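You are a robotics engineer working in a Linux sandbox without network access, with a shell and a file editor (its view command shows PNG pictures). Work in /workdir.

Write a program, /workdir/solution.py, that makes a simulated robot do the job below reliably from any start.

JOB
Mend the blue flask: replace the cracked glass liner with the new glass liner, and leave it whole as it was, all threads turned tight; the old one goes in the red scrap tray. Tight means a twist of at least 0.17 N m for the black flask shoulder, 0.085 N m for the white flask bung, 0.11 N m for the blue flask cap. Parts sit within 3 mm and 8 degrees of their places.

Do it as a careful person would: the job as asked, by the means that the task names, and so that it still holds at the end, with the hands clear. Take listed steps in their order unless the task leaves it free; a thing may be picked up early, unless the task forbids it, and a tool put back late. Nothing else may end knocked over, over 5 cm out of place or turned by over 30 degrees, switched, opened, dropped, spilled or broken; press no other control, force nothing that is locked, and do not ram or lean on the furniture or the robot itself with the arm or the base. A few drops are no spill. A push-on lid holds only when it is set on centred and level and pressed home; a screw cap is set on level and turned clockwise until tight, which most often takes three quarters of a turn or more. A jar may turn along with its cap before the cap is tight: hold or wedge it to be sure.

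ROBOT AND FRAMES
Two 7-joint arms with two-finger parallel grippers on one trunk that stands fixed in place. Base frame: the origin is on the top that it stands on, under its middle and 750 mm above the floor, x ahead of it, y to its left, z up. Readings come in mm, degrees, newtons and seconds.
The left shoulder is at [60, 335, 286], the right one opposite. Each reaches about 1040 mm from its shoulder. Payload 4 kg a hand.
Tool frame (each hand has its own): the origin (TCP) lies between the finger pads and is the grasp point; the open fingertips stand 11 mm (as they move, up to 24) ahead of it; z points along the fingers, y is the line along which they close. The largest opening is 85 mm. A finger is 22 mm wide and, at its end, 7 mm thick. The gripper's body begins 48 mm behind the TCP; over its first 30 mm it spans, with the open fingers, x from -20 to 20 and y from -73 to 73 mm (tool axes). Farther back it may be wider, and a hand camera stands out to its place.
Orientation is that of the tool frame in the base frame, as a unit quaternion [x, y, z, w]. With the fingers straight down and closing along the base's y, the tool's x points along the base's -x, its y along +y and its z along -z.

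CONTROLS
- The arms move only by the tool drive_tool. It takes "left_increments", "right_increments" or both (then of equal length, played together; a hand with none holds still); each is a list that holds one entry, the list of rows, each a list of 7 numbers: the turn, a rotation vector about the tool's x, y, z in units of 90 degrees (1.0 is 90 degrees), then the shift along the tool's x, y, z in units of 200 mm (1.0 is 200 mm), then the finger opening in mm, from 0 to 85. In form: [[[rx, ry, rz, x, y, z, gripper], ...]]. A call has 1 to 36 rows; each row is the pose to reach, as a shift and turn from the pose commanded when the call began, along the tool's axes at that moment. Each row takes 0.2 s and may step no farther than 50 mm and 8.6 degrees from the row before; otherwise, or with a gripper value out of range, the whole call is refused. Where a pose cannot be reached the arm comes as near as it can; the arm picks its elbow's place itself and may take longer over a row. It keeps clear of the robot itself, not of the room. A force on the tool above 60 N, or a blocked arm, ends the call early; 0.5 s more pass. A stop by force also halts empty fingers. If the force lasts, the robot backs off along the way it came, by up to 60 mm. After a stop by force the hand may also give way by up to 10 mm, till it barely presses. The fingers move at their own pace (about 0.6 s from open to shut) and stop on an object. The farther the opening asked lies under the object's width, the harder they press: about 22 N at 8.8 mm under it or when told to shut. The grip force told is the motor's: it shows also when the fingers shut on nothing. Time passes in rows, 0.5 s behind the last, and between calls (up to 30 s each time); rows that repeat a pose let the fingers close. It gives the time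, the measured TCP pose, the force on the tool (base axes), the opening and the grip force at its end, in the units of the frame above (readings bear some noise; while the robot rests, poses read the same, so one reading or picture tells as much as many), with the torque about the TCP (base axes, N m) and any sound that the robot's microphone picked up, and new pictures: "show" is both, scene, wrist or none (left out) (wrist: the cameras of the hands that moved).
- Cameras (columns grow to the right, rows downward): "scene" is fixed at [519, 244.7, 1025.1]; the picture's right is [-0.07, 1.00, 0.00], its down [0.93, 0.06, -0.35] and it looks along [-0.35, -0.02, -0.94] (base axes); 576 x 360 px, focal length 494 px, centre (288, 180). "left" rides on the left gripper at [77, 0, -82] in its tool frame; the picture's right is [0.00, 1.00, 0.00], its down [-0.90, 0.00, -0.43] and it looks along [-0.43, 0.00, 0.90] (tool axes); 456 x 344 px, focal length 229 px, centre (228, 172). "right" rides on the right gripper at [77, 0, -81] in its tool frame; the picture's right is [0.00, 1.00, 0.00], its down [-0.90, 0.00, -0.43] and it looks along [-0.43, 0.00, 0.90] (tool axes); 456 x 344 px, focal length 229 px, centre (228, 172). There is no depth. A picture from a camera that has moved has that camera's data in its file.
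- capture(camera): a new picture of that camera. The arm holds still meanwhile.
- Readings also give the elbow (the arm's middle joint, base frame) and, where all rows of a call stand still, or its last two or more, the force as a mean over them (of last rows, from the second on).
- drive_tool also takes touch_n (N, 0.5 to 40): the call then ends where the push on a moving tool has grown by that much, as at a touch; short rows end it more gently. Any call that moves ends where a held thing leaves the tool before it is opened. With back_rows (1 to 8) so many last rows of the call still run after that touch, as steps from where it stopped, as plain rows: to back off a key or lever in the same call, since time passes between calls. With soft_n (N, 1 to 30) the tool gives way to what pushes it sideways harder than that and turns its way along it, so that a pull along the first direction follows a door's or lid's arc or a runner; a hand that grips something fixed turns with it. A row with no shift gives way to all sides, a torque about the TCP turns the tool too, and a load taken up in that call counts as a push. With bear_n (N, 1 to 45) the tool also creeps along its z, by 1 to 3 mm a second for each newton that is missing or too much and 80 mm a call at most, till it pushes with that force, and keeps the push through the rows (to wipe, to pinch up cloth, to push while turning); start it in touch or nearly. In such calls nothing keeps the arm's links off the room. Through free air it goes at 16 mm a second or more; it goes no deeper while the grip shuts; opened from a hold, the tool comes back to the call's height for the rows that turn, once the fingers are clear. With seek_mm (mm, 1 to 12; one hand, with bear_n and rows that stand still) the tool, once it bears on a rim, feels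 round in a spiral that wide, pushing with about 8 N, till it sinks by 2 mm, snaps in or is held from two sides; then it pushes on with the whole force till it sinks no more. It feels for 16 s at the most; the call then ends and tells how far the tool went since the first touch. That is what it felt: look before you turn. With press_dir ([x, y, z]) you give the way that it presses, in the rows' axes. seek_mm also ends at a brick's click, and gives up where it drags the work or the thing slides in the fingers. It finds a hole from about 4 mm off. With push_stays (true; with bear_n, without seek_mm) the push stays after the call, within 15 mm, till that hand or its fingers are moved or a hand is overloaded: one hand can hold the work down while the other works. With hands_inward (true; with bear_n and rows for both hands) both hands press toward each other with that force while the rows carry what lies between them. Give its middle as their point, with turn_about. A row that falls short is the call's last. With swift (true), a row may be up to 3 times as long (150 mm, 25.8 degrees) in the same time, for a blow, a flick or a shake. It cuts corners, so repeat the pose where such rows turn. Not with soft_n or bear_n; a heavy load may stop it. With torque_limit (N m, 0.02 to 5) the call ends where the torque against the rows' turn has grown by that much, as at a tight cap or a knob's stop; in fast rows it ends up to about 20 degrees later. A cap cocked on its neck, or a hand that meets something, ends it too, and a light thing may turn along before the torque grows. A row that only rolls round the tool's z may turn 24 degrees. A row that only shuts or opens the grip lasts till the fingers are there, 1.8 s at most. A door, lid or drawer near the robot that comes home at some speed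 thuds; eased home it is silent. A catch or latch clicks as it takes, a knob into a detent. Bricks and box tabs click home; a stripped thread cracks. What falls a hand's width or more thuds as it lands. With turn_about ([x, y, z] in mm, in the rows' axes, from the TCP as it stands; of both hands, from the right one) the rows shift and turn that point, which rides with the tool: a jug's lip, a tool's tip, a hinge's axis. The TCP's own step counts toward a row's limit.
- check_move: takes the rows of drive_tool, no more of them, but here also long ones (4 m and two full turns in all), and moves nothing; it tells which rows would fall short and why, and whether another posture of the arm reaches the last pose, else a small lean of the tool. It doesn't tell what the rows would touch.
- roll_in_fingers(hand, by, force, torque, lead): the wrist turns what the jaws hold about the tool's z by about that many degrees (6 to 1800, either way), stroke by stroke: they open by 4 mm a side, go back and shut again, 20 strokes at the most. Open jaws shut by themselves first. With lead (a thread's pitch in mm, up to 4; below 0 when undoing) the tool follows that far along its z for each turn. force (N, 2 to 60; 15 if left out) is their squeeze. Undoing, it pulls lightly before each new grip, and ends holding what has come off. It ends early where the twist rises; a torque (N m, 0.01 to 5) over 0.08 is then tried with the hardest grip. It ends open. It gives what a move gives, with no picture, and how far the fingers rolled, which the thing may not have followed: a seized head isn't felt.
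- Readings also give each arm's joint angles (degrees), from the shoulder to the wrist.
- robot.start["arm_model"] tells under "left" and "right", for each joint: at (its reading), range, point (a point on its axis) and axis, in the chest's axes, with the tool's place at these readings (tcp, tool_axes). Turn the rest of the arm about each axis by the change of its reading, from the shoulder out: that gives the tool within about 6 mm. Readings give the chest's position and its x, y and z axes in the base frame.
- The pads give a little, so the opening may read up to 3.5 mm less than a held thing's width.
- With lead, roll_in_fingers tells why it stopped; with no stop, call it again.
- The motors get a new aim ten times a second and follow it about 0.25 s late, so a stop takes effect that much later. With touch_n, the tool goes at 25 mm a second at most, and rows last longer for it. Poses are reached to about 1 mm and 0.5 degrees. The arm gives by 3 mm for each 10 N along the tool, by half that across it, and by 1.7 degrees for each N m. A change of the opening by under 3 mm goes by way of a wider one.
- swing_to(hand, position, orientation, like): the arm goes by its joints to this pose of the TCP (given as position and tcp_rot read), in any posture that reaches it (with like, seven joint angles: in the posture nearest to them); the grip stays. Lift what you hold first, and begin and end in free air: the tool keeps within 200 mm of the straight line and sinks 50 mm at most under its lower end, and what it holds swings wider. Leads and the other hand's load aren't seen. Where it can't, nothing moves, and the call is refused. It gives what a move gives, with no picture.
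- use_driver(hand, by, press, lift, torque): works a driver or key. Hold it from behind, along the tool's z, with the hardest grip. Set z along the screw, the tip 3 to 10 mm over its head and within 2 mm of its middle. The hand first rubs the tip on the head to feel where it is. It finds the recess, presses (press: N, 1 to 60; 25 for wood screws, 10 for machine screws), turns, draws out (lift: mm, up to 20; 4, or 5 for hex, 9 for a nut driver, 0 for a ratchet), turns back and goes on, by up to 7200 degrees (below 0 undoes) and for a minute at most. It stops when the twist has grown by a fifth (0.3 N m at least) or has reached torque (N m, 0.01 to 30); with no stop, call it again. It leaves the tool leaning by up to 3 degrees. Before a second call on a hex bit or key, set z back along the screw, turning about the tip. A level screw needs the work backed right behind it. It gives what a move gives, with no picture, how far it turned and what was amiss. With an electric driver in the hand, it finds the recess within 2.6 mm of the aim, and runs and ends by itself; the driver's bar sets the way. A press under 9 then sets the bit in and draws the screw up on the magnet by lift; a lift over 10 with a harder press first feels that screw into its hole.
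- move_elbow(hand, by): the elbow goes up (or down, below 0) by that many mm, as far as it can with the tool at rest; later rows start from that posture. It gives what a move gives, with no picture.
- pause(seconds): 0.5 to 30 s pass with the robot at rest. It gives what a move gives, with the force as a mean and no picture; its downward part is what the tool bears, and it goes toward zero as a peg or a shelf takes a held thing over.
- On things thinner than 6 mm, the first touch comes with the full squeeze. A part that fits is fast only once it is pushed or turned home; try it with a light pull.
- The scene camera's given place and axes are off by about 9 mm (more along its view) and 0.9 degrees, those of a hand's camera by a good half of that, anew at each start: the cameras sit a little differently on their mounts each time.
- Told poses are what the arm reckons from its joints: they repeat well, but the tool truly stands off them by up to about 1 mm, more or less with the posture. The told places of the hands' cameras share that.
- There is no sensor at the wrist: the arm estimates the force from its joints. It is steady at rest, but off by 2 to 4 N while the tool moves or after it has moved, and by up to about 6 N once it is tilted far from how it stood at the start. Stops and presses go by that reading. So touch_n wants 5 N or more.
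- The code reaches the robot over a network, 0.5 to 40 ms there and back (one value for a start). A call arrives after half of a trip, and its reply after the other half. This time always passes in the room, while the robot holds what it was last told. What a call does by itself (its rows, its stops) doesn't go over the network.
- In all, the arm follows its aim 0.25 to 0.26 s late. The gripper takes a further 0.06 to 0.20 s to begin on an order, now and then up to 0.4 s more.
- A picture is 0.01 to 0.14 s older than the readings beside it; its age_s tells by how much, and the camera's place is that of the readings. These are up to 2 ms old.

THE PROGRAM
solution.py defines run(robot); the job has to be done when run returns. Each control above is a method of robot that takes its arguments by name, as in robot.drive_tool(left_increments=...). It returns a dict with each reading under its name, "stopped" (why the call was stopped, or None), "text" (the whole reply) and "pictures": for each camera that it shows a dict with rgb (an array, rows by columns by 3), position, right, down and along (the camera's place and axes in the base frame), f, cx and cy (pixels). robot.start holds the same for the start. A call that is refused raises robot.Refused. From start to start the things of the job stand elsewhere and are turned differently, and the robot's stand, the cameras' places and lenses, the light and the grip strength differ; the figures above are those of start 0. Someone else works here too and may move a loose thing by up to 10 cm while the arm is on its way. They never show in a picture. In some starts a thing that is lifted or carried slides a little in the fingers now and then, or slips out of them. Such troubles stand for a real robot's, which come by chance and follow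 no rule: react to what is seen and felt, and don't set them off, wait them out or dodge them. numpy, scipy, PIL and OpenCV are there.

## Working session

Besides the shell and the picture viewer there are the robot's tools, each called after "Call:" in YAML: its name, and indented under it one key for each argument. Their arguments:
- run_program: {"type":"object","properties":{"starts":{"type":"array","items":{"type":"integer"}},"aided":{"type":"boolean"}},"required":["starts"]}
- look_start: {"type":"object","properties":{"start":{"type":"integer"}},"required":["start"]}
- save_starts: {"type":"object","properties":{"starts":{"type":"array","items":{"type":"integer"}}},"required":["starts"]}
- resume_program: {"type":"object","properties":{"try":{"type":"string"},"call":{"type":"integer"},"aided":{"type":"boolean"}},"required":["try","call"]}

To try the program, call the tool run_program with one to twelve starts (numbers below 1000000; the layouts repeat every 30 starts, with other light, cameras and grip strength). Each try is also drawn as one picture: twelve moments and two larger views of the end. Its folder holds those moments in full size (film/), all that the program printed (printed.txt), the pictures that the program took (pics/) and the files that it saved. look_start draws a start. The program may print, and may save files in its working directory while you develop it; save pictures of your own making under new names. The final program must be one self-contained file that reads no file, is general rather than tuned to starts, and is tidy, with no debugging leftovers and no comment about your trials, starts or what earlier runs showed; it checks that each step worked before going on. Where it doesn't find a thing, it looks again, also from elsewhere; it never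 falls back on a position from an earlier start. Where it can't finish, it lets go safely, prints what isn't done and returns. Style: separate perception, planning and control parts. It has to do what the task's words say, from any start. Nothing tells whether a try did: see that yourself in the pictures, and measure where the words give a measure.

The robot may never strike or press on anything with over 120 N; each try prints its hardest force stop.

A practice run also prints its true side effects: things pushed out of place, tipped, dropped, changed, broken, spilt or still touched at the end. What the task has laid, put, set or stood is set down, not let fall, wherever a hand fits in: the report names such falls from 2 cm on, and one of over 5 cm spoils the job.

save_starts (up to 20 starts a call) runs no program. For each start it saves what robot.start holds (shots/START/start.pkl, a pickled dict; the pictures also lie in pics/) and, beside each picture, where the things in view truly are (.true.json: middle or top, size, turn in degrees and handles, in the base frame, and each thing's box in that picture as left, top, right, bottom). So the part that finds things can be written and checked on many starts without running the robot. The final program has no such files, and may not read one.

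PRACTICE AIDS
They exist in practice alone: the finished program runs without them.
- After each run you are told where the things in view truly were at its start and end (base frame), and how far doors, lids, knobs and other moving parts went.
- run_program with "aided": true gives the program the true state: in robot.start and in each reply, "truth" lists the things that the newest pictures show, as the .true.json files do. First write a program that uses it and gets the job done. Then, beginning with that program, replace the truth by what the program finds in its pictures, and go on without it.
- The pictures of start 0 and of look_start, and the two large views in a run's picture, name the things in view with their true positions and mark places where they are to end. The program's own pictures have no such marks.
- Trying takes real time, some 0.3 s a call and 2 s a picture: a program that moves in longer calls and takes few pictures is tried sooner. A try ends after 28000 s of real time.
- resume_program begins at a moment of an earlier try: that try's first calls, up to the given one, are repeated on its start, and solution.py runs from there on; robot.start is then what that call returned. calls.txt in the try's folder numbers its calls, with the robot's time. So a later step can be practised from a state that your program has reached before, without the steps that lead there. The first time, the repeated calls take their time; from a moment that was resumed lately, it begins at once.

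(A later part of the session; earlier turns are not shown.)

```bash
cd /workdir; cat src/c_planning.py src/d_control.py
```

```text
# ----------------------------------------------------------------------------
# Planning
# ----------------------------------------------------------------------------

UPPER_ARM, FOREARM, WRIST_TO_TCP = 420.8, 314.4, 309.5
FOLDED, STRETCHED = 252.0, 728.0        # shoulder to wrist
WRIST_BEND = 112.0
# The wrist's roll runs out where the hand camera is toward the arm's own foot,
# so a yaw is counted from the bearing of the arm and kept within this range.
ROLL_RANGE = (-310.0, -50.0)
# At rest an arm leans its elbow back, so that the other one can work right in front of it.
REST_JOINTS = [-7.0, -12.0, 44.0, 88.0, 9.0, 101.0, -13.0]
SAFE_GAP = 6.0
SHUT, WIDE = 0.0, 85.0
# Heights of the TCP: over the flask, with a liner in the hand, and over everything.
CRUISE, HOIST, ALOFT = 235.0, 330.0, 420.0

MAST = [((0, 0, 0), (0, 0, 80), 48), ((-80, 0, 105), (50, 0, 105), 30),
        ((-10, 0, 110), (-165, 0, 730), 24)]
MAST_RING = Post(np.array([-45.0, 0.0]), 60.0, 0.0)     # looks much like a liner's mouth

# An upright line on which a hand works, and the things that it may come near there.
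Stand = namedtuple("Stand", "xy heights opening ignore", defaults=((),))


def height_to_carry(load):
    """The height of the TCP at which a load passes over the open flask."""
    return min(HOIST, max(CRUISE, 200.0 + load.hang)) if load else CRUISE


def camera_at(pose):
    return pose.point + attitude(pose.yaw, pose.lean) @ (77.0, 0.0, -82.0)


def hand_spheres(point, axes, opening, load=None):
    """The hand and what hangs from it, as (centres, radii)."""
    fingers = [(0, side * y, z, radius) for side in (-1, 1) for y, z, radius in (
        (opening / 2 + 2, 8, 11), (opening / 2 + 10, -18, 16), (opening / 4 + 36, -58, 24))]
    body = [(0, 0, -100, 44), (-22, 0, -115, 34), (0, 0, -150, 42), (0, 0, -200, 42),
            (0, 0, -255, 48), (0, 0, -310, 52)]
    cameras = [(82, 0, -100, 25), (58, 28, -163, 24), (58, -28, -163, 24)]
    spheres = np.array(fingers + body + cameras, float)
    centres, radii = point + spheres[:, :3] @ axes.T, spheres[:, 3]
    drops = np.arange(load.hang - load.radius, 0.0, -25.0) if load else np.zeros(0)
    return (np.vstack([centres, point - drops[:, None] * UP]),
            np.append(radii, [load.radius for _ in drops]))


def gap_to_capsules(centres, radii, capsules):
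    a, b, thick = (np.array(column, float) for column in zip(*capsules))
    line, offset = b - a, centres[:, None] - a
    part = np.clip((offset * line).sum(-1) / np.maximum((line * line).sum(-1), 1e-9), 0, 1)
    gaps = np.linalg.norm(offset - part[..., None] * line, axis=-1) - thick - radii[:, None]
    return float(gaps.min())


def gap_to_posts(centres, radii, posts):
    """posts: rows of x, y, radius and height of things that stand on the bench."""
    if not len(posts):
        return math.inf
    aside = np.linalg.norm(centres[:, None, :2] - posts[:, :2], axis=-1) - posts[:, 2]
    above = centres[:, None, 2] - posts[:, 3]
    gaps = np.where(aside > 0, np.hypot(aside, np.maximum(above, 0)), np.maximum(aside, above))
    return float((gaps - radii[:, None]).min())


def longest_run(values, passes):
    """The longest unbroken run of values that pass a test."""
    runs, count = ndimage.label([passes(value) for value in values])
    return values[runs == 1 + np.argmax(np.bincount(runs)[1:])] if count else values[:0]


class Arm:
    """What one arm can reach, with its elbow held high."""

    def __init__(self, side, start):
        model = start["arm_model"][side]
        self.outward = 1.0 if side == "left" else -1.0
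        self.foot = (np.array(model["point"][0]) + start["chest position"])[:2]
        self.shoulder = at(self.foot, model["point"][1][2] + start["chest position"][2])

    def bearing(self, xy):
        return bearing(np.asarray(xy)[:2] - self.foot)

    def yaws(self, xy, step=10.0):
        """The yaws that the wrist allows over a place."""
        return self.bearing(xy) + np.arange(ROLL_RANGE[0], ROLL_RANGE[1] + 1, step)

    def rest(self):
        """A pose high up and out of the other arm's way."""
        direction = 65.0 * self.outward
        return Pose(at(self.foot + 260.0 * heading(direction), 450.0), direction - 180.0)

    def elbow(self, wrist):
        line = wrist - self.shoulder
        span = np.clip(np.linalg.norm(line), FOLDED - 40, STRETCHED)
        along = line / np.linalg.norm(line)
        across = UP - along * along[2]
        across /= max(np.linalg.norm(across), 1e-6)
        ahead = (UPPER_ARM ** 2 - FOREARM ** 2 + span ** 2) / (2 * span)
        return self.shoulder + along * ahead + across * math.sqrt(UPPER_ARM ** 2 - ahead ** 2)

    def slack(self, point, axes):
        """How far a pose lies inside the arm's reach; below 0 it is outside."""
        wrist = point - WRIST_TO_TCP * axes[:, 2]
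        span = distance(wrist, self.shoulder)
        forearm = wrist - self.elbow(wrist)
        bend = math.degrees(math.acos(np.clip(forearm @ axes[:, 2] / np.linalg.norm(forearm), -1, 1)))
        return min(span - FOLDED, STRETCHED - span, 3.0 * (WRIST_BEND - bend))

    def eased(self, pose):
        """(point, axes) of a pose, tipped toward or away from the arm just enough to be in reach."""
        axes = attitude(pose.yaw, pose.lean)
        hinge = at(heading(self.bearing(pose.point) + 90.0), 0.0)
        for angle in sorted(np.arange(-30.0, 30.1, 0.5), key=abs):
            tipped = Rotation.from_rotvec(angle * hinge, degrees=True).as_matrix() @ axes
            if self.slack(pose.point, tipped) >= 0:
                return pose.point, tipped
        return pose.point, axes

    def links(self, pose):
        """Upper arm, forearm and hand as capsules."""
        wrist = at(pose.point, pose.point[2] + WRIST_TO_TCP)
        elbow = self.elbow(wrist)
        return [(self.shoulder, elbow, 46.0), (elbow, wrist, 50.0), (wrist, pose.point, 90.0)]


class Planner:
    """Chooses arms, grips, places and paths among the things that are known to be there."""

    def __init__(self, start):
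        self.arms = {side: Arm(side, start) for side in ("left", "right")}
        self.resting = {side: arm.links(arm.rest()) for side, arm in self.arms.items()}
        self.fixtures = MAST + [(at(arm.foot, 0.0), arm.shoulder, 50.0) for arm in self.arms.values()]
        self.things = {}
        self.clutter = np.zeros((0, 4))

    def place_of(self, name):
        return self.things[name][0].xy

    def posts(self, ignore=()):
        return [post for name, group in self.things.items() if name not in ignore for post in group]

    def sides_by_distance(self, xy):
        return sorted(self.arms, key=lambda side: distance(self.arms[side].foot, xy))

    def take_clutter(self, clutter):
        """Keep the clutter that is none of the known things."""
        for post in self.posts() + [Post(np.array(foot[:2]), size + 20.0, 0.0) for foot, _, size in self.fixtures]:
            clutter = clutter[np.linalg.norm(clutter[:, :2] - post.xy, axis=1) > post.radius + 10.0]
        self.clutter = clutter

    def mark_taken(self, name):
        """Something else stands on the place that was kept for a load."""
        self.things[f"something at {self.place_of(name)}"] = [Post(self.place_of(name), 50.0, 60.0)]
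        del self.things[name]

    def gap(self, side, point, axes, opening, ignore=(), load=None):
        """The least gap from the hand to the robot and the known things, the other arm at rest."""
        centres, radii = hand_spheres(point, axes, opening, load)
        robot = self.fixtures + self.resting["right" if side == "left" else "left"]
        posts = np.reshape([(*post.xy, post.radius, post.top) for post in self.posts(ignore)], (-1, 4))
        return min(gap_to_capsules(centres, radii, robot), gap_to_posts(centres, radii, posts))

    def room(self, point, axes, opening, load=None):
        """The least gap from the hand to the clutter."""
        near = np.abs(self.clutter[:, :2] - point[:2]).max(1) < 170.0
        return gap_to_posts(*hand_spheres(point, axes, opening, load), self.clutter[near])

    def grade(self, side, stand, yaw, lean=0.0):
        """The lesser of slack and spare gap at a stand; below 0 it cannot be worked."""
        axes = attitude(yaw, lean)
        return min(min(self.arms[side].slack(at(stand.xy, z), axes),
                       self.gap(side, at(stand.xy, z), axes, stand.opening, stand.ignore) - SAFE_GAP)
                   for z in stand.heights)

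    def best_yaw(self, side, stand, lean=0.0):
        """(grade, room, yaw) for the yaw that leaves the hand most space at a stand."""
        arm, lowest = self.arms[side], at(stand.xy, min(stand.heights))
        options = [(self.grade(side, stand, yaw, lean),
                    self.room(lowest, attitude(yaw, lean), stand.opening), yaw)
                   for yaw in arm.yaws(stand.xy)]
        return max(options, key=lambda option: (
            option[0] >= 0, 2.0 * min(option[0], 30.0) + min(option[1], 30.0)
            - 0.05 * abs(option[2] - arm.bearing(stand.xy) + 180.0)))

    def yaw_at(self, side, stand, lean=0.0):
        grade, _, yaw = self.best_yaw(side, stand, lean)
        if grade < -SAFE_GAP:
            raise Failure(f"the {side} hand has no room to work at {np.round(stand.xy)}")
        return yaw

    def yaw_like(self, side, stand, wanted):
        """The workable yaw at which the fingers close most nearly as they do at a wanted one."""
        lowest = at(stand.xy, min(stand.heights))
        yaws = [yaw for yaw in self.arms[side].yaws(stand.xy, 5.0) if self.grade(side, stand, yaw) >= 0]
        roomy = [yaw for yaw in yaws if self.room(lowest, attitude(yaw), stand.opening) >= 0]
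        usual = self.yaw_at(side, stand)
        return min(roomy or yaws or [usual],
                   key=lambda yaw: abs(wrapped(2.0 * (yaw - wanted))) + 0.05 * abs(yaw - usual))

    def stroke(self, side, stand, widest=120.0):
        """(low, high): the yaws between which a hand turns a thread, or None."""
        arm = self.arms[side]
        yaws = longest_run(arm.yaws(stand.xy, 5.0), lambda yaw: self.grade(side, stand, yaw) >= 0)[1:-1]
        if len(yaws) < 7:
            return None
        half = min(yaws[-1] - yaws[0], widest) / 2
        middle = np.clip(arm.bearing(stand.xy) - 180.0, yaws[0] + half, yaws[-1] - half)
        return middle - half, middle + half

    def turner(self, stand):
        """The side that turns a thread most easily."""
        def ease(side):
            stroke = self.stroke(side, stand)
            if stroke is None:
                return -math.inf
            slack = self.arms[side].slack(at(stand.xy, min(stand.heights)), attitude(stroke[0]))
            return stroke[1] - stroke[0] + 2.0 * min(slack, 50.0)

        side = max(self.sides_by_distance(stand.xy), key=ease)
        if ease(side) == -math.inf:
            raise Failure("no hand can turn the flask's top")
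        return side

    def carrier(self, sides, load, *stands):
        """(side, lean) for a hand that works at all the stands with one lean."""
        options = [(min(30.0, *(self.best_yaw(side, stand, lean)[0] for stand in stands)), side, lean)
                   for side in sides for lean in ((0.0,) if load.drum else (0.0, 8.0, 16.0, 24.0))]
        grade, side, lean = max(options, key=lambda option: (option[0] >= 0, option[0] - 1.3 * option[2]))
        if grade < -SAFE_GAP:
            raise Failure(f"no hand can carry {load.name} from where it is")
        return side, lean

    def parking(self, side, load, near):
        """A free place on the mapped bench where a hand can set a load down, or None."""
        arm = self.arms[side]
        places = grid(*MAPPED).reshape(-1, 2)
        spans = np.linalg.norm(places - arm.foot, axis=1)
        apart = np.min([np.linalg.norm(places - each.foot, axis=1) for each in self.arms.values()], 0)
        places = places[(spans > 275.0) & (spans < 660.0) & (apart > 200.0) & (places[:, 0] > arm.foot[0])]
        free = cKDTree(self.clutter[:, :2]).query(places)[0]
        cost = np.linalg.norm(places - near, axis=1) - 2.0 * np.minimum(free, 100.0)
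        for post in self.posts():
            apart = np.linalg.norm(places - post.xy, axis=1)
            free = np.minimum(free, apart - max(post.radius, 45.0))
        if NEW_LINER.name in self.things:
            cost -= 1.5 * np.minimum(np.linalg.norm(places - self.place_of(NEW_LINER.name), axis=1), 220.0)
        for spare in (30.0, 16.0):
            roomy = free > load.radius + spare
            for xy in places[roomy][np.argsort(cost[roomy])][:80]:
                grade, room, _ = self.best_yaw(side, Stand(xy, (load.hang, 120.0), load.opening))
                if grade >= 10.0 and room >= 10.0:
                    return xy
        return None

    def viewpoints(self, side, xy, z):
        """Three poses from which a hand sees a place from different sides, or none."""
        arm = self.arms[side]

        def free(pose):
            point, axes = arm.eased(pose)
            return (arm.slack(point, axes) >= 0 and axes[2, 2] < -0.95
                    and self.gap(side, point, axes, WIDE) >= SAFE_GAP)

        for ahead in (0.0, 30.0, 60.0, 90.0):
            point = at(xy + (ahead, 0.0), z)
            yaws = longest_run(arm.yaws(point), lambda yaw: free(Pose(point, yaw)))
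            if len(yaws) >= 8:
                return [Pose(point, yaw) for yaw in np.linspace(yaws[0], yaws[-1], 3)]
        return []

    def lookouts(self, side, xy):
        """High poses that overlook an arm's part of the bench, those that face a place first."""
        arm = self.arms[side]
        poses = [Pose(at(arm.foot + radius * heading(direction), ALOFT), direction - 180.0 + roll)
                 for direction in range(-70, 71, 35) for radius, roll in ((340.0, 0.0), (260.0, -120.0), (260.0, 120.0))]
        return sorted((pose for pose in poses
                       if self.grade(side, Stand(pose.point[:2], (ALOFT,), WIDE), pose.yaw) >= 0),
                      key=lambda pose: distance(camera_at(pose)[:2] + 300.0 * heading(pose.yaw), xy))

    def path(self, side, begin, end, height, opening, ignore=(), load=None):
        """Poses that rise to a height, cross over and sink again."""
        arm = self.arms[side]
        keep_off = min(230.0, *(distance(pose.point[:2], arm.foot) for pose in (begin, end)))
        rolls = [pose.yaw - arm.bearing(pose.point) for pose in (begin, end)]

        def on_the_way(part, turning, level, bulge):
            first, last = (at(pose.point, max(level, pose.point[2])) for pose in (begin, end))
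            point = first + part * (last - first) + (bulge * math.sin(math.pi * part), 0.0, 0.0)
            stretch = max(1.0, keep_off / distance(point[:2], arm.foot))
            point = at(arm.foot + (point[:2] - arm.foot) * stretch, point[2])
            return Pose(point, arm.bearing(point) + np.interp(part, turning, rolls),
                        np.interp(part, turning, (begin.lean, end.lean)))

        def crowding(poses):
            spots = [arm.eased(pose) for pose in poses]
            return sum(3.0 * max(0.0, 20.0 - self.gap(side, *spot, opening, ignore, load))
                       + max(0.0, -self.room(*spot, opening, load)) for spot in spots)

        best = None
        for level, bulge in ((height, 0.0), (height, 50.0), (height, 110.0), (max(height, HOIST), 0.0)):
            for turning in ((0.0, 1.0), (0.0, 0.1), (0.9, 1.0), (0.4, 0.6)):
                parts = np.union1d(np.linspace(0.0, 1.0, 11), np.linspace(*turning, 9))
                poses = [on_the_way(part, turning, level, bulge) for part in parts]
                cost = crowding(poses) / len(poses)
                if cost == 0.0:
                    return poses + [end]
                cost += 0.02 * (bulge + level - height) + 0.5 * (turning != (0.0, 1.0))
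                if best is None or cost < best[0]:
                    best = cost, poses
        return best[1] + [end]
# ----------------------------------------------------------------------------
# Control
# ----------------------------------------------------------------------------

MAX_CALLS = 1500
MAX_ROWS, ROW_SHIFT, ROW_TURN = 36, 40.0, 8.0
FELL_SHORT, LET_SLIP = "out of reach", "left the tool"


class Link:
    """The calls to the robot and its latest readings."""

    def __init__(self, robot):
        self.robot = robot
        self.readings = dict(robot.start)
        self.calls_left = MAX_CALLS

    def call(self, name, **arguments):
        self.calls_left -= 1
        if self.calls_left < 0:
            raise Failure("the job takes far too long")
        try:
            reply = getattr(self.robot, name)(**arguments)
        except self.robot.Refused as refusal:
            raise Failure(f"the robot refused {name}: {refusal}") from None
        self.readings.update(reply)
        return reply

    def look(self, camera, lens=None):
        return View(self.call("capture", camera=camera)["pictures"][camera], lens)


class Hand:
    """Moves one hand.  `pose` is where it is meant to be; rows count from `aim`."""

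    def __init__(self, link, planner, side):
        self.link, self.planner, self.side = link, planner, side
        self.arm = planner.arms[side]
        self.lens = Lens()
        self.opening, self.load, self.at_rest = WIDE, None, False
        self.offset = np.zeros(2)       # from the TCP to the axis of the load, at yaw 0
        self.aim, self.pose = (self.point, self.axes), Pose(self.point, self.yaw)

    def reading(self, name):
        return self.link.readings[f"{self.side}_{name}"]

    @property
    def point(self):
        return np.array(self.reading("position"), float)

    @property
    def axes(self):
        return Rotation.from_quat(self.reading("tcp_rot")).as_matrix()

    @property
    def yaw(self):
        """The measured yaw, counted as the wrist has wound it."""
        wound = self.arm.bearing(self.point) - self.arm.outward * self.reading("joint angles")[6] - 180.0
        return wound + wrapped(bearing(self.axes[:, 1]) - 90.0 - wound)

    def take_reading(self):
        """Go on from where the hand is measured to be."""
        self.aim, self.pose = (self.point, self.axes), Pose(self.point, self.yaw, self.pose.lean)

    def over(self, xy, z):
        """The pose that brings the load's axis, or else the TCP, over a place."""
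        return self.pose._replace(point=at(xy - rotated(self.offset, self.pose.yaw), z))

    def holds(self, load):
        return load.widths[0] <= self.reading("grip_width") <= load.widths[1]

    def check_load(self):
        if self.load and not self.holds(self.load):
            lost, self.load = self.load, None
            raise Lost(self, lost, "slipped out of the fingers")

    def look(self):
        return self.link.look(self.side, self.lens)

    def look_from(self, pose):
        self.travel(pose, min(pose.point[2], HOIST))
        return self.look()

    # -- rows

    def play(self, rows, **options):
        """Run rows of a turn (degrees) and a shift (mm); gives the reason if they were cut short."""
        self.at_rest = False
        rows = [[*map(float, np.divide(turn, 90.0)), *map(float, np.divide(shift, 200.0)), self.opening]
                for turn, shift in rows]
        stopped = self.link.call("drive_tool", **{f"{self.side}_increments": [rows]}, **options)["stopped"]
        if stopped:
            self.take_reading()
        return stopped

    def stay(self, rows=1, **options):
        return self.play([(np.zeros(3), np.zeros(3))] * rows, **options)

    def move(self, poses, step=ROW_SHIFT, **options):
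        """Run through poses on straight lines; gives the reason if that was cut short."""
        spots = stepped(self.aim, [self.arm.eased(pose) for pose in poses], step)
        while spots:
            point, axes = self.aim
            rows = [(turn_between(axes, to), axes.T @ (place - point)) for place, to in spots]
            count = next((k for k, row in enumerate(rows) if np.linalg.norm(row[0]) > 170.0), len(rows))
            count = min(count, MAX_ROWS)
            stopped = self.play(rows[:count], **options)
            if stopped:
                return stopped
            self.aim, spots = spots[count - 1], spots[count:]
            if FELL_SHORT in self.link.readings["text"] and (
                    distance(self.point, self.aim[0]) > 4.0
                    or np.linalg.norm(turn_between(self.axes, self.aim[1])) > 4.0):
                self.take_reading()
                return FELL_SHORT
        self.pose = poses[-1]
        return None

    # -- moves in free air

    def follow(self, route, tolerance=1.0, step=ROW_SHIFT):
        """Follow the poses that route() gives, and make sure that the last one is reached."""
        for _ in range(5):
            poses = route()
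            stopped = self.move(poses + poses[-1:], step)
            self.check_load()
            if stopped and stopped != FELL_SHORT and LET_SLIP not in stopped:
                break
            self.lift_elbow(5.0 if stopped else 40.0)
            if not stopped:
                return self.settle(tolerance)
        raise Failure(f"the {self.side} arm is held up on its way: {stopped}")

    def lift_elbow(self, allowed):
        """The elbow swings aside as the wrist turns.  Bring it back up where it has sunk too far."""
        sag = self.arm.elbow(self.point - WRIST_TO_TCP * self.axes[:, 2])[2] - self.reading("elbow")[2]
        if sag > allowed:
            self.link.call("move_elbow", hand=self.side, by=float(sag))

    def settle(self, tolerance):
        """Make up for the miss of the last move; for only a part of it where it is small."""
        point, axes = self.aim
        for _ in range(5):
            shift, turn = self.point - point, turn_between(axes, self.axes)
            if np.linalg.norm(shift * (1.0, 1.0, 0.6)) <= tolerance and np.linalg.norm(turn) <= tolerance + 0.3:
                return
            part = 0.6 if np.linalg.norm(shift) < 1.5 else 1.0
            self.aim = point + part * shift, axes @ Rotation.from_rotvec(part * turn, degrees=True).as_matrix()
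            self.move([self.pose] * 2)
        if distance(self.point, point) > tolerance + 3.0:
            self.take_reading()
            raise Failure(f"the {self.side} hand does not get to {point.round()}")

    def go(self, pose, tolerance=1.0, step=ROW_SHIFT):
        self.follow(lambda: [pose], tolerance, step)

    def rise(self, z, step=ROW_SHIFT):
        self.go(self.pose._replace(point=at(self.pose.point, z)), 2.5, step)

    def travel(self, pose, height, ignore=(), tolerance=2.5):
        """Go to a pose by way of a safe height."""
        opening = max(self.opening, self.reading("grip_width"))
        self.follow(lambda: self.planner.path(self.side, self.pose, pose, height, opening, ignore, self.load),
                    tolerance)

    def rest(self):
        """Fold the arm out of the way, in the posture that the planner counts on."""
        if self.at_rest:
            return
        self.travel(self.arm.rest(), 380.0, tolerance=5.0)
        if np.abs(np.subtract(self.reading("joint angles"), REST_JOINTS)).max() > 5.0:
            with suppress(Failure):
                self.link.call("swing_to", hand=self.side, position=self.point.tolist(),
                               orientation=list(self.reading("tcp_rot")), like=REST_JOINTS)
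            self.take_reading()
        self.at_rest = True

    # -- moves in touch

    def lower(self, z, step, expected=None, touch=7.0):
        """Sink to a height; gives the height at which something was met, or None.

        A touch away from the expected height counts once it is felt a second time.
        """
        def above(height):
            return line._replace(point=at(line.point, height))

        line, met = self.pose, expected
        for _ in range(6):
            stopped = self.move([above(z)], step, touch_n=touch)
            self.check_load()
            if not stopped:
                return None
            self.pose = above(self.point[2])
            if stopped == FELL_SHORT or LET_SLIP in stopped:
                self.lift_elbow(5.0)
                continue
            if met is not None and abs(self.point[2] - met) < 2.0:
                break
            met = self.point[2]
            self.move([above(met + 4.0)], 4.0)
            step = min(step, 2.0)
        return self.pose.point[2]

    def grip(self, opening):
        self.opening, self.load, self.offset = float(opening), None, np.zeros(2)
        if self.stay():
            self.stay()

    def take(self, load, xy=None):
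        """Set the fingers on a load that stands at a place; tells whether they hold it."""
        self.grip(load.hold)
        if self.holds(load):
            ahead = 0.0 if xy is None or load.hold else (xy - self.point[:2]) @ heading(self.pose.yaw)
            self.load, self.offset = load, np.array([ahead, 0.0])
        return self.load is not None

    def twist(self, by, push, step=12.0, **options):
        """Turn anticlockwise about the upright tool while it pushes; gives the reason of a stop."""
        turns = np.linspace(0.0, -by, math.ceil(abs(by) / step) + 1)[1:] if by else np.zeros(7)
        stopped = self.play([((0.0, 0.0, turn), np.zeros(3)) for turn in turns], bear_n=push, **options)
        self.take_reading()
        return stopped

    def bear(self, push):
        self.twist(0.0, push)

    def let_go(self, opening):
        """Ease off a push, then open the fingers."""
        if self.reading("wrist_force")[2] > 12.0:
            self.bear(3.0)
        self.grip(opening)

    def roll(self, yaw):
        """Raise the open hand a little and turn it about the upright tool."""
        by = yaw - self.pose.yaw
        turns = np.linspace(0.0, -by, math.ceil(abs(by) / 20.0) + 1)
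        self.play([((0.0, 0.0, turn), (0.0, 0.0, -8.0)) for turn in turns])
        self.take_reading()


def stepped(origin, spots, step):
    """(point, axes) along straight lines through spots, no two farther apart than a row."""
    rows = []
    for point, axes in spots:
        turn = turn_between(origin[1], axes)
        count = max(1, math.ceil(distance(point, origin[0]) / step), math.ceil(np.linalg.norm(turn) / ROW_TURN))
        rows += [(origin[0] + part * (point - origin[0]),
                  origin[1] @ Rotation.from_rotvec(part * turn, degrees=True).as_matrix())
                 for part in np.arange(1, count + 1) / count]
        origin = point, axes
    return rows
```

```bash
cd /workdir; cat src/e_search.py; sed -n 1,290p src/f_job.py
```

```text
# ----------------------------------------------------------------------------
# Looking for things
# ----------------------------------------------------------------------------

class Scout:
    """Moves the cameras about, and tells the planner what they have found."""

    def __init__(self, link, planner):
        self.link, self.planner = link, planner
        self.hands = {side: Hand(link, planner, side) for side in planner.arms}
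        self.flask_axis = {}        # as each hand has measured it
        self.overview = []

    def hand(self, side):
        """A hand to work with, once the other one is out of its way."""
        for other in self.hands.values():
            if other.side != side:
                other.rest()
        return self.hands[side]

    def search(self, what, spot, views, near, sides):
        """Add pictures from one place after another until spot(views) finds something."""
        found = spot(views) if views else None
        for side in sides:
            for pose in self.planner.lookouts(side, near):
                if found is not None:
                    return found
                if all(distance(view.told_place, camera_at(pose)) > 25.0 for view in views):
                    views.append(self.hand(side).look_from(pose))
                    found = spot(views)
        if found is None:
            raise Failure(f"{what} is nowhere to be seen")
        return found

    def survey(self):
        """Find the flask, the new liner and the tray, and map the rest of the bench."""
        views = [View(self.link.readings["pictures"]["scene"])]
        for hand in sorted(self.hands.values(), key=lambda hand: -hand.arm.outward * hand.point[1]):
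            hand.rest()
        views.append(self.link.look("scene"))
        xy = self.search(FLASK, spot_flask, views, (0.0, 0.0), list(self.hands))
        self.planner.things[FLASK] = flask_posts(xy, CAP.top)
        for side in self.planner.sides_by_distance(xy):
            self.study_flask(side)
        if not self.flask_axis:
            raise Failure("the flask cannot be made out from close by")
        xy = self.planner.place_of(FLASK)
        self.find_liner(NEW_LINER, self.overview, xy, (250.0, 480.0))
        self.find_tray(self.overview, xy, (250.0, 520.0), list(self.flask_axis))
        self.map_clutter()

    def study_flask(self, side):
        """Measure the flask's axis from all round, and with it how the hand's camera sits."""
        xy, views = self.planner.place_of(FLASK), []
        for z, order in ((HOIST, 1), (CRUISE, -1)):
            for pose in self.planner.viewpoints(side, xy, z)[::order]:
                views.append(self.hand(side).look_from(pose))
            if not views:
                return
            places = grid(xy, 110.0, 4.0)
            xy, _ = peak(places, sum(drum_likeness(view, CAP, places) for view in views))
            xy, share = fit_outline(views, CAP, xy, calibrate=True)
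            if share < 0.25:
                return
            self.planner.things[FLASK] = flask_posts(xy, CAP.top)
        self.flask_axis[side] = xy
        self.overview += views

    def look_round(self, hand, xy, z=CRUISE):
        """Pictures of a place from several sides."""
        poses = self.planner.viewpoints(hand.side, xy, z)
        return [hand.look_from(pose) for pose in poses[::1 if poses and hand.pose.yaw < poses[1].yaw else -1]]

    def study_neck(self, hand):
        """Pictures of the open flask.  Its axis is taken anew: the case has play in its holder."""
        hand.grip(span_of(BUFFER))
        views = self.look_round(hand, self.flask_axis[hand.side])
        xy = sight_mouth(views, NECK_TOP, self.flask_axis[hand.side])
        print("DBG neck", xy)
        if xy is not None:
            self.flask_axis[hand.side] = xy
        return views

    def buffer_perch(self, hand):
        """How the buffer ring rests on the neck, or None."""
        views = self.study_neck(hand)
        return find_perch(views, BUFFER_RING, self.flask_axis[hand.side])

    def map_clutter(self):
        self.planner.take_clutter(clutter_of(self.overview, self.planner.fixtures))

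    def find_liner(self, load, views, near, reach):
        def spot(views):
            elsewhere = [post for post in self.planner.posts([load.name]) if post.top > PLATE_TOP] + [MAST_RING]
            return spot_liner(views, near, reach, elsewhere, clutter_of(views, self.planner.fixtures))

        sides = [side for side in self.planner.sides_by_distance(near) if side in self.flask_axis]
        self.planner.things[load.name] = posts_of(load, self.search(load.name, spot, views, near, sides))

    def find_tray(self, views, near, reach, sides):
        xy = self.search(TRAY, lambda views: spot_tray(views, near, reach), views, near, sides)
        self.planner.things[TRAY] = posts_of(OLD_LINER, xy)

    def find_again(self, hand, load, near):
        """Look for a load that has come to stand somewhere on the bench, beginning near a place."""
        def spot(views):
            return spot_drum(views, lowered(load.drum, load.seat), near, 300.0, flask)

        views, flask = self.look_round(hand, near, HOIST), self.planner.things[FLASK][1:]
        if load.drum is None:
            return self.find_liner(load, views, near, 300.0)
        self.planner.things[load.name] = posts_of(load, self.search(load.name, spot, views, near, [hand.side]))

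    def find_parking(self, side, load):
        """Pick a free place on the bench for a load, and keep it free."""
        def spot(_):
            self.map_clutter()
            return self.planner.parking(side, load, near)

        near = self.planner.place_of(FLASK)
        unseen = (near + self.planner.arms[side].foot + (300.0, 0.0)) / 2
        self.planner.things[load.name] = posts_of(
            load, self.search(f"a free place for {load.name}", spot, self.overview, unseen, [side]))


# ----------------------------------------------------------------------------
# The job
# ----------------------------------------------------------------------------

THREAD_TURN, THREAD_RISE = 540.0, 5.0
RISEN = 2.0             # a shoulder that stands so much higher is no longer tight
# Fingers that shut on the cap at this height can then bear on the shoulder's ledge.
# A hard push there keeps the case from turning along in its holder.
CAP_GRIP, HARD_PUSH, LIGHT_PUSH = TOP.seat + TOP.hang, 40.0, 7.0
SHOULDER_GRIP = 159.5
SHOULDER_TWIST, CAP_TWIST = 0.28, 0.16
FINGERTIPS = 23.5       # how far nearly shut fingers reach beyond the TCP
# Offsets at which a part that catches on an edge is tried again, the nearest first.
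HOPS = np.array(sorted((1.3 * (a * heading(180.0) + b * heading(60.0)) for a in range(-4, 5) for b in range(-4, 5)),
                       key=lambda hop: (round(math.hypot(*hop), 1), hop[0]))[:55])


class Job:
    """The steps of the repair.  Each can be begun anew after a part has gone astray."""

    def __init__(self, robot):
        self.link = Link(robot)
        self.planner = Planner(robot.start)
        self.scout = Scout(self.link, self.planner)
        self.turner = self.tight_height = None
        self.top_loose = False
        self.where = {load.name: FLASK for load in (TOP, SEALS, BUFFER, OLD_LINER)} | {NEW_LINER.name: BENCH}

    def steps(self):
        return [("find the things", self.prepare),
                ("take the top off", self.remove_top),
                ("take the upper rings off", self.remove_seals),
                ("take the buffer ring off", self.remove_buffer),
                ("put the cracked liner in the scrap tray", self.scrap_old_liner),
                ("put the new liner in", self.insert_new_liner),
                ("put the buffer ring back", self.refit_buffer),
                ("put the upper rings back", self.refit_seals),
                ("put the top back", self.refit_top),
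                ("screw the shoulder tight", self.tighten_shoulder),
                ("make sure that the cap is tight", self.tighten_cap)]

    def carry_out(self, step):
        """Do a step; where a part goes astray, find it and begin again."""
        for _ in range(6):
            try:
                return step()
            except Lost as lost:
                print(f"Looking again: {lost}.")
                self.recover(lost.hand, lost.load)
        raise Failure("a part keeps going astray")

    def recover(self, hand, load):
        """Find out where a load has gone."""
        near = hand.point[:2]
        hand.grip(load.opening)
        hand.rise(max(CRUISE, hand.point[2]))
        hand.grip(span_of(load))
        if load is OLD_LINER and distance(near, self.planner.place_of(TRAY)) < 25.0:
            self.where[load.name] = TRAY
        elif distance(near, self.axis(hand)) < 40.0 and on_flask(
                self.scout.look_round(hand, self.axis(hand)), load, self.axis(hand)):
            self.where[load.name] = FLASK
        else:
            self.scout.find_again(hand, load, near)
            self.where[load.name] = BENCH

    def give_up(self):
        """Set down what is held and fold the arms away, as far as that can be done."""
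        self.link.calls_left = 100
        for hand in self.scout.hands.values():
            with suppress(Failure):
                if hand.load:
                    hand.rise(height_to_carry(hand.load), 10.0)
                    self.park(hand)
            with suppress(Failure):
                if hand.load:
                    hand.lower(hand.load.hang - 5.0, 5.0)
                if not hand.at_rest:
                    hand.let_go(hand.load.opening if hand.load else max(hand.opening, TOP.opening))
                    hand.rest()

    def prepare(self):
        self.scout.survey()
        self.turner = self.planner.turner(self.at_flask(TOP, SHOULDER_GRIP, CAP_GRIP + THREAD_RISE))
        for load in (TOP, SEALS, BUFFER):
            self.scout.find_parking(self.turner, load)

    # -- places

    def at_flask(self, load, *heights):
        heights = heights or (load.seat + load.hang - 5.0, 215.0)
        return Stand(self.planner.place_of(FLASK), heights, span_of(load), (FLASK,))

    def on_bench(self, load, name):
        return Stand(self.planner.place_of(name), (load.hang, load.hang + 90.0), span_of(load), (name,))

    def flask_reaches(self, top):
        self.planner.things[FLASK] = flask_posts(self.planner.place_of(FLASK), top)

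    def axis(self, hand):
        return self.scout.flask_axis[hand.side]

    def on_axis(self, hand, z):
        return hand.over(self.axis(hand), z)

    # -- moves at the flask

    def over_flask(self, hand, load, lean=0.0, yaw=None):
        """Bring a hand over the flask's axis."""
        height = height_to_carry(hand.load)
        if yaw is None:
            yaw = self.planner.yaw_at(hand.side, self.at_flask(load), lean)
        hand.travel(Pose(at(self.axis(hand), height), yaw, lean), height)

    def reach_down(self, hand, z):
        """Sink the open fingers along the flask's axis."""
        hand.go(self.on_axis(hand, 215.0))
        if hand.lower(z, 5.0) is not None:
            raise Failure("the fingers do not pass over the flask")
        hand.settle(1.0)

    def take_off(self, hand, load):
        if not hand.take(load):
            raise Lost(hand, load, "is not between the fingers")

    def insert(self, hand, begin, seated, play, hops, wriggle=0.0):
        """Lower the load into its seat; tells whether it went in.

        Where its edge catches, it is turned clockwise by `wriggle` and then tried a little aside.
        """
        yaw = hand.pose.yaw
        for hop in hops:
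            hand.pose = hand.pose._replace(yaw=yaw)
            hand.go(hand.over(self.axis(hand) + hop, begin), 0.7, 5.0)
            met = hand.lower(seated - 8.0, 3.0, seated)
            print("DBG insert", hop.round(1), met, seated)
            if wriggle and met is not None and met >= seated + play:
                hand.twist(-wriggle, 10.0, 4.0)
                met = hand.point[2]
                print("DBG wriggle", met)
            if met is None or met < seated + play:
                return True
            begin = met + 5.0
            hand.rise(begin, 5.0)
        return False

    def press(self, hand, opening, top, turn=0.0, touch=10.0):
        """Push on the neck or its rings with the fingertips; gives the height that holds them up."""
        stand = self.at_flask(SEALS)
        hand.grip(opening)
        self.over_flask(hand, SEALS, yaw=self.planner.yaw_like(
            hand.side, stand, self.planner.yaw_at(hand.side, stand) + turn))
        hand.go(self.on_axis(hand, 205.0), 0.7)
        hand.lower(top + FINGERTIPS - 9.0, 3.0, top + FINGERTIPS, touch)
        reached = hand.point[2] - FINGERTIPS
        print("DBG press", opening, reached, top)
        if opening > 2.0 * NECK_RADIUS:
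            hand.grip(span_of(BUFFER))
        hand.rise(215.0, 12.0)
        return reached

    # -- moves at the bench

    def set_down(self, hand, name, floor=0.0, fit=lambda xy: True):
        """Stand the load on the place that is kept for it, if that is fit; tells whether it did."""
        load, lean = hand.load, hand.pose.lean
        stand, z = self.on_bench(load, name), load.hang + floor
        yaw = self.planner.yaw_at(hand.side, stand, lean)
        hand.travel(Pose(at(stand.xy - rotated(hand.offset, yaw), z + 50.0), yaw, lean),
                    height_to_carry(load), (name,))
        if not fit(stand.xy):
            return False
        met = hand.lower(z - 7.0, 4.0, z)
        print("DBG set down", load.name, met, z)
        if met is not None and met > z + 20.0:
            return False
        hand.grip(load.opening)
        hand.rise(CRUISE)
        return True

    def park(self, hand):
        """Stand the load on a free place on the bench."""
        load = hand.load
        for _ in range(3):
            if load.name not in self.planner.things:
                self.scout.find_parking(hand.side, load)
            if self.set_down(hand, load.name):
                self.where[load.name] = BENCH
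                return
            self.planner.mark_taken(load.name)
        raise Failure(f"there is no place to stand {load.name}")

    def carrier(self, load):
        """(hand, lean) to bring a load from the bench to the flask."""
        sides = sorted(self.scout.flask_axis, key=lambda side: side != self.turner)
        side, lean = self.planner.carrier(sides, load, self.on_bench(load, load.name), self.at_flask(
            load, load.seat + load.hang, CASE.top + load.hang + 15.0))
        return self.scout.hand(side), lean

    def hover(self, hand, load, lean):
        """Bring the open fingers over a load; gives its exact place."""
        stand = self.on_bench(load, load.name)
        xy, yaw = stand.xy, self.planner.yaw_at(hand.side, stand, lean)
        hand.grip(span_of(load))
        sighted = None if load.drum else sight_mouth(self.scout.look_round(hand, xy), LINER_HEIGHT, xy)
        hand.travel(Pose(at(xy, CRUISE), yaw, lean), CRUISE)
        for reach, z in ((45.0 if load.drum else 14.0, CRUISE), (10.0, height_of(load) + 45.0)):
            hand.go(Pose(at(xy, z), yaw, lean), 2.5)
            xy = locate_load(hand.look(), load, xy, reach)
            if xy is None:
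                raise Lost(hand, load, "is not where it was")
        print("DBG hover", load.name, xy.round(1), sighted)
        return sighted if sighted is not None and distance(sighted, xy) < 5.0 else xy

    def grip_standing(self, hand, load, xy):
        """Sink the fingers from just over a load, and grip it."""
        hand.go(hand.over(xy, height_of(load) + 35.0))
        if hand.lower(load.hang, 5.0) is None:
            hand.settle(0.8)
            if hand.take(load, xy):
                return
        raise Lost(hand, load, "is not between the fingers")

    def pick_up(self, hand, load, lean):
        """Take a load from the bench."""
        xy = self.hover(hand, load, lean)
        self.planner.things[load.name] = posts_of(load, xy)
        if load.opening != hand.opening:
            hand.grip(load.opening)
        self.grip_standing(hand, load, xy)
        if load is SEALS:
            # A grip centres the rings one way; a second one across it does so the other way.
            xy = hand.point[:2]
            hand.grip(load.opening)
            hand.rise(height_of(load) + 35.0)
            hand.go(hand.pose._replace(yaw=self.planner.yaw_like(
                hand.side, self.on_bench(load, load.name), hand.pose.yaw + 90.0)), 2.5)
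            self.grip_standing(hand, load, xy)
        hand.rise(load.hang + 30.0, 10.0)
        del self.planner.things[load.name]

    def fetch(self, hand, load, lean=0.0):
        """Bring a load from the bench over the flask."""
        self.pick_up(hand, load, lean)
        self.see_load(hand)
        self.over_flask(hand, load, lean)
        self.see_load(hand)

    def see_load(self, hand):
        """Make sure by a picture of a ring that is held from inside: the fingers do not feel it."""
        load = hand.load
        if load.hold:
            hand.rise(CRUISE)
            held = lowered(load.drum, load.seat + load.hang - hand.point[2])
            if not ring_shows(hand.look(), held, hand.point[:2], 2.0):
                raise Lost(hand, load, "is not on the fingers")

    # -- the thread

    def stroke(self):
        return self.planner.stroke(self.turner, self.at_flask(TOP, SHOULDER_GRIP, CAP_GRIP + THREAD_RISE))

    def regrip(self, hand, yaw, z):
        """Take the top anew, at another yaw and height."""
        hand.let_go(TOP.opening)
        hand.roll(yaw)
        hand.go(self.on_axis(hand, z)._replace(yaw=yaw))
        hand.grip(SHUT)

    def bear_on_ledge(self, hand, yaw, rise=0.0):
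        """Hold the cap and push on the shoulder's ledge; gives how far that is above its tight place."""
        for _ in range(3):
            self.regrip(hand, yaw, CAP_GRIP + 2.0 + rise)
            hand.bear(HARD_PUSH)
            if hand.reading("grip_width") < 2.0 * CAP.radius + 2.0 and hand.point[2] > SHOULDER_GRIP + 2.0:
                self.tight_height = self.tight_height or hand.point[2]
                print("DBG ledge", hand.point[2], self.tight_height)
                return hand.point[2] - self.tight_height
        raise Failure("the fingertips find no hold on the shoulder")

    def run_out(self, hand, turned, until):
        """Turn the shoulder anticlockwise by its own wall, stroke by stroke."""
        low, high = self.stroke()
        while turned < until:
            self.regrip(hand, low, SHOULDER_GRIP + THREAD_RISE * min(turned / THREAD_TURN, 1.0))
            hand.twist(high - low, LIGHT_PUSH)
            turned += high - low
```

```bash
cd /workdir; sed -n 290,580p src/f_job.py; cat tools/log.py
```

```text
    def unscrew(self, hand):
        """Break the shoulder's thread loose and run it out, till the shoulder has risen."""
        low, high = self.stroke()
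        rise = self.bear_on_ledge(hand, low)
        for _ in range(3):
            turned = 0.0
            if rise < RISEN:
                turned = min(high - low, 90.0)
                hand.twist(turned, HARD_PUSH)
            self.run_out(hand, turned, THREAD_TURN + 140.0)
            rise = self.bear_on_ledge(hand, low, THREAD_RISE / 2)
            if rise >= RISEN:
                return
        raise Failure("the shoulder does not come unscrewed")

    def lift_top(self, hand):
        """Lift the unscrewed top; where the flask comes along, stand it back.  Tells whether it is off."""
        self.regrip(hand, sum(self.stroke()) / 2, CAP_GRIP + THREAD_RISE)
        self.take_off(hand, TOP)
        hand.rise(CAP_GRIP + 55.0, 6.0)
        hand.rise(300.0)
        if ring_shows(hand.look(), LIP_SEAL, self.axis(hand), 5.0):
            return True
        if not self.insert(hand, 225.0, CAP_GRIP + THREAD_RISE, 9.0, HOPS):
            raise Failure("the flask does not go back into its holder")
        hand.grip(TOP.opening)
        return False

    # -- the buffer ring on the neck

    def strip_buffer(self, hand, tilt):
        """Draw the seated buffer ring up and off the neck; tells whether the hand has it.

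        It yields as it clears the neck, and does so later where it is tipped a little.
        It is then squeezed shut as it lies on the rim.
        """
        def tipped(z):
            return Pose(at(self.axis(hand), z) - reach * attitude(yaw, lean)[:, 2], yaw, lean)

        hand.grip(46.0)
        self.over_flask(hand, BUFFER)
        reach, yaw = 16.5, hand.pose.yaw
        lean = max((tilt, -tilt), key=lambda lean: self.planner.grade(hand.side, self.at_flask(BUFFER), yaw, lean))
        on_rim = self.on_axis(hand, NECK_TOP + FINGERTIPS + 0.3)
        self.reach_down(hand, BUFFER.seat + 4.0 + reach)
        hand.grip(34.5)
        hand.move([tipped(NECK_TOP - 7.0)], 8.0)
        hand.move([tipped(NECK_TOP + 8.0)] * 2)
        if hand.move([on_rim] * 2):
            hand.move([on_rim] * 2)
        hand.pose = on_rim
        print("DBG strip", lean, hand.point[2], hand.reading("grip_width"))
        if not hand.take(BUFFER):
            if hand.reading("grip_width") > 2.0 * NECK_RADIUS:
                hand.lower(NECK_TOP + 19.0, 3.0)
            hand.grip(46.0)
        print("DBG stripped", hand.point[2], hand.reading("grip_width"))
        hand.rise(215.0, 12.0)
        return hand.load is not None

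    def unhook_buffer(self, hand, perch):
        """Take the cocked buffer ring off by its high side; tells whether the hand has it."""
        load, wall = BUFFER_BY_WALL, (BUFFER_RING.radius + BUFFER_RING.bore) / 2
        xy = perch.middle[:2] - (wall * heading(perch.tilt)[0] - 3.0) * heading(perch.toward)
        hand.grip(load.opening)
        self.over_flask(hand, load, yaw=self.planner.yaw_like(hand.side, self.at_flask(load), perch.toward + 90.0))
        hand.go(hand.over(xy, 210.0))
        hand.lower(NECK_TOP + FINGERTIPS + 1.5, 3.0, touch=6.0)
        if hand.take(load):
            hand.offset = rotated(BUFFER_RING.bore * heading(perch.toward), -hand.pose.yaw)
        else:
            hand.grip(load.opening)
        hand.rise(215.0, 5.0)
        return hand.load is not None

    def free_buffer(self, hand, perch, turn):
        """Push a buffer ring that hangs level down the neck; put a cocked one on the bench."""
        if not perch.tilt:
            self.press(hand, 36.5, BUFFER_RING.top, turn)
        elif self.unhook_buffer(hand, perch):
            self.park(hand)

    def drop_buffer_on(self, hand):
        """Bring the buffer ring over the neck till the fingertips meet the rim, and let it slide down."""
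        load = BUFFER_BY_BORE
        rim = self.press(hand, load.hold, NECK_TOP, touch=7.0)
        if abs(rim - NECK_TOP) > 4.0:
            raise Failure("the new liner does not stand at its height")
        self.scout.study_neck(hand)
        self.fetch(hand, load)
        if not self.insert(hand, rim + FINGERTIPS + 8.0, rim + FINGERTIPS, 1.2, 0.7 * HOPS):
            raise Failure("the buffer ring does not pass over the neck")
        hand.grip(9.0)
        self.where[load.name] = FLASK
        hand.rise(215.0, 5.0)

    # -- taking apart

    def remove_top(self):
        hand = self.scout.hand(self.turner)
        for _ in range(3):
            if self.where[TOP.name] == BENCH:
                return self.flask_reaches(LIP_SEAL.top)
            hand.grip(TOP.opening)
            self.over_flask(hand, TOP, yaw=self.stroke()[0])
            self.reach_down(hand, CAP_GRIP + THREAD_RISE)
            if self.top_loose:
                self.run_out(hand, THREAD_TURN, THREAD_TURN + 60.0)
            else:
                self.unscrew(hand)
            self.top_loose = True
            if self.lift_top(hand):
                self.flask_reaches(LIP_SEAL.top)
                return self.park(hand)
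            self.top_loose = False
        raise Failure("the top does not come off")

    def remove_seals(self):
        if self.where[SEALS.name] == FLASK:
            hand = self.scout.hand(self.turner)
            hand.grip(SEALS.opening)
            self.over_flask(hand, SEALS)
            self.reach_down(hand, SEALS.seat + SEALS.hang)
            self.take_off(hand, SEALS)
            hand.rise(215.0, 8.0)
            self.park(hand)

    def remove_buffer(self):
        hand = self.scout.hand(self.turner)
        for attempt in range(8):
            if self.where[BUFFER.name] == BENCH:
                return
            perch = self.scout.buffer_perch(hand)
            if perch is None:
                raise Lost(hand, BUFFER, "is not on the neck")
            if not is_seated(perch):
                self.free_buffer(hand, perch, 60.0 * attempt)
            elif self.strip_buffer(hand, (6.0, 7.5, 9.0)[attempt % 3]):
                self.park(hand)
        raise Failure("the buffer ring does not come off")

    def scrap_old_liner(self):
        load = OLD_LINER
        if self.where[load.name] == TRAY:
            return
        source = (self.on_bench(load, load.name) if self.where[load.name] == BENCH
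                  else self.at_flask(load, load.seat + load.hang, 240.0, HOIST))
        side, lean = self.planner.carrier(list(self.scout.flask_axis), load, source, self.on_bench(load, TRAY))
        hand = self.scout.hand(side)
        if self.where[load.name] == BENCH:
            self.pick_up(hand, load, lean)
        else:
            hand.grip(load.opening)
            self.over_flask(hand, load, lean)
            self.reach_down(hand, load.seat + load.hang)
            self.take_off(hand, load)
            hand.rise(HOIST, 12.0)
        self.flask_reaches(CASE.top)
        for _ in range(3):
            if self.set_down(hand, TRAY, TRAY_FLOOR, lambda xy: in_tray(hand.look(), xy)):
                self.where[load.name] = TRAY
                return
            near = self.planner.place_of(TRAY)
            self.scout.find_tray(self.scout.look_round(hand, near, HOIST), near, 250.0, [side])
        raise Failure("the cracked liner finds no place in the tray")

    # -- putting together

    def insert_new_liner(self):
        load = NEW_LINER
        if self.where[load.name] == BENCH:
            hand, lean = self.carrier(load)
            self.fetch(hand, load, lean)
            if not self.insert(hand, CASE.top + load.hang + 10.0, load.seat + load.hang, 12.0, HOPS):
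                raise Failure("the new liner does not go into the case")
            hand.grip(load.opening)
            self.where[load.name] = FLASK
            hand.rise(215.0)
        self.flask_reaches(LIP_SEAL.top)

    def refit_buffer(self):
        for attempt in range(10):
            if self.where[BUFFER.name] == BENCH:
                hand, _ = self.carrier(BUFFER_BY_BORE)
                self.drop_buffer_on(hand)
            elif not attempt:
                hand = self.scout.hand(self.turner)
            perch = self.scout.buffer_perch(hand)
            if perch is None:
                raise Lost(hand, BUFFER, "is not on the neck")
            if is_seated(perch):
                return
            self.free_buffer(hand, perch, 60.0 * attempt)
        raise Failure("the buffer ring does not slide down the neck")

    def refit_seals(self):
        hand, seated = None, SEALS.seat + SEALS.hang
        for _ in range(6):
            if self.where[SEALS.name] == FLASK:
                break
            hand, _ = self.carrier(SEALS)
            self.scout.study_neck(hand)
            self.fetch(hand, SEALS)
            hand.go(self.on_axis(hand, NECK_TOP + SEALS.hang + 3.5), 0.5)
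            met = hand.lower(seated - 7.0, 2.0, seated)
            print("DBG seals", met)
            if met is None or met < seated + 6.0:
                hand.grip(SEALS.opening)
                self.where[SEALS.name] = FLASK
            hand.rise(215.0, 6.0 if hand.load else ROW_SHIFT)
            if hand.load:
                self.park(hand)
        else:
            raise Failure("the upper rings do not go on the neck")
        hand = hand or self.scout.hand(self.turner)
        if not any(abs(self.press(hand, 27.0, LIP_SEAL.top, turn) - LIP_SEAL.top) < 2.0 for turn in (0, 60, 120)):
            raise Failure("the lip seal does not sit down on the neck")

    def refit_top(self):
        if self.where[TOP.name] == BENCH:
            hand, _ = self.carrier(TOP)
            self.fetch(hand, TOP)
            # A top that stays caught on the last ring is let go there: it drops in as it is turned.
            seated = CAP_GRIP + THREAD_RISE
            if not (self.insert(hand, LIP_SEAL.top + TOP.hang + 8.0, seated, 3.0, 0.55 * HOPS[:5], 20.0)
                    or self.insert(hand, hand.point[2], seated, 9.0, HOPS, 20.0)):
                raise Failure("the top does not go over the rings")
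            hand.grip(TOP.opening)
            self.where[TOP.name] = FLASK
            hand.rise(CRUISE)
        self.flask_reaches(CAP.top + THREAD_RISE)

    def tighten_shoulder(self):
        hand = self.scout.hand(self.turner)
        low, high = self.stroke()
        hand.grip(TOP.opening)
        self.over_flask(hand, TOP, yaw=high)
        self.reach_down(hand, CAP_GRIP + THREAD_RISE)
        for turned in np.arange(0.0, THREAD_TURN - 250.0, high - low):
            self.regrip(hand, high, CAP_GRIP + THREAD_RISE * (1.0 - turned / THREAD_TURN))
            hand.twist(low - high, LIGHT_PUSH)
        for _ in range(math.ceil(THREAD_TURN / (high - low)) + 3):
            rise = self.bear_on_ledge(hand, high)
            stopped = hand.twist(low - high, HARD_PUSH, 8.0, torque_limit=SHOULDER_TWIST)
            print("DBG tighten", rise, high - hand.pose.yaw, stopped, hand.reading("wrist_torque"))
            if stopped and high - hand.pose.yaw < 15.0:
                if rise >= RISEN:
                    raise Failure("the shoulder jams before it is as far down as it was")
                return
        raise Failure("the shoulder does not come tight")

    def tighten_cap(self):
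        """Turn the cap alone, with the fingertips clear of the shoulder."""
        hand = self.scout.hand(self.turner)
        low, high = self.stroke()
        for push in (20.0, 24.0, 28.0, 32.0):
            self.regrip(hand, high, CAP_GRIP + 8.0)
            hand.bear(push)
            stopped = hand.twist(max(low - high, -45.0), push, 4.0, torque_limit=CAP_TWIST)
            print("DBG cap", push, hand.point[2], high - hand.pose.yaw, stopped, hand.reading("wrist_torque"))
            if stopped:
                break
        else:
            raise Failure("the cap is not felt to come tight")
        hand.let_go(TOP.opening)
        hand.rise(CRUISE)
        hand.rest()
        self.link.look("scene")  # DBG


def run(robot):
    job = Job(robot)
    steps = job.steps()
    for done, (_, step) in enumerate(steps):
        try:
            job.carry_out(step)
        except Exception as failure:
            job.give_up()
            print(f"Stopped: {failure}. Not done: {'; '.join(name for name, _ in steps[done:])}.")
            return
    print("The flask is mended.")


_print = print
_logf = open('log.txt', 'w', buffering=1)
def print(*a):
    _print(*a, file=_logf)
    if str(a[0]).startswith(('Looking', 'Stopped', 'The flask')): _print(*a)


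_call = Link.call
_n = [0]
def _tr(r):
    out = []
    for t in r.get('truth') or []:
        if 'centre' in t and any(k in t['name'] for k in ('liner','ring','seal','flask cap','shoulder','case','bung','scrap')):
            w = t['name'].split(); k = w[0] if w[-1] in ('liner', 'ring', 'seal') else w[-1]
            out.append(f"{k}:{[int(v) for v in t['centre']]}y{t['yaw']:.0f}t{t['tilt']}".replace(' ', ''))
    return ' '.join(out)
def logged(self, name, **kw):
    r = _call(self, name, **kw); _n[0] += 1
    if name == 'capture':
        print(f"#{_n[0]} look {kw['camera']} {_tr(r)}"); return r
    side = kw.get('hand') or ('left' if 'left_increments' in kw else 'right')
    n = len(kw.get(side+'_increments',[[]])[0])
    opts = {k: v for k, v in kw.items() if 'increments' not in k and k not in ('hand','position','orientation','like')}
    A = Rotation.from_quat(r[side+'_tcp_rot']).as_matrix()
    keys = ('time','left_','right_','chest','pictures','stopped','head pan')
    extra = ' | '.join(l[:110] for l in r['text'].splitlines() if not l.startswith(keys) and 'joints allow' not in l)
    print(f"#{_n[0]} [{r['time']:.1f}] {name[:5] if name!='drive_tool' else ''}{side[0]} n={n} {opts or ''} p={r[side+'_position']} yaw={bearing(A[:,1])-90:.0f} tilt={math.degrees(math.acos(min(1,-A[2,2]))):.1f} F={r[side+'_wrist_force']} w={r[side+'_grip_width']} e={[int(v) for v in r[side+'_elbow']]} {[int(v) for v in r[side+'_joint angles']] if name=='swing_to' or r[side+'_position'][2]>445 else ''} {'STOP '+r['stopped'].split('): ')[-1][:40] if r['stopped'] else ''} {extra}")
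    return r
Link.call = logged
import pickle as _pk
def _save(job, k):
    sc = job.scout
    st = dict(things={n: [tuple(p) for p in g] for n, g in job.planner.things.items()}, clutter=job.planner.clutter.astype(np.float32),
              axis=sc.flask_axis, job={a: v for a, v in vars(job).items() if a not in ('link', 'planner', 'scout')},
              hands={s: dict(err=h.lens.error, opening=h.opening, at_rest=h.at_rest, aim=h.aim, pose=tuple(h.pose)) for s, h in sc.hands.items()}, call=_n[0])
    _pk.dump(st, open(f'state{k}.pkl', 'wb'))
_steps = Job.steps
FIRST = 0
def _steps_logged(job):
    def wrap(k, name, f):
        def g():
            _save(job, k); print('STEP', k, name, 'after call', _n[0]); return f()
        return g
    return [(name, wrap(k, name, f)) for k, (name, f) in enumerate(_steps(job))][FIRST:]
Job.steps = _steps_logged
```

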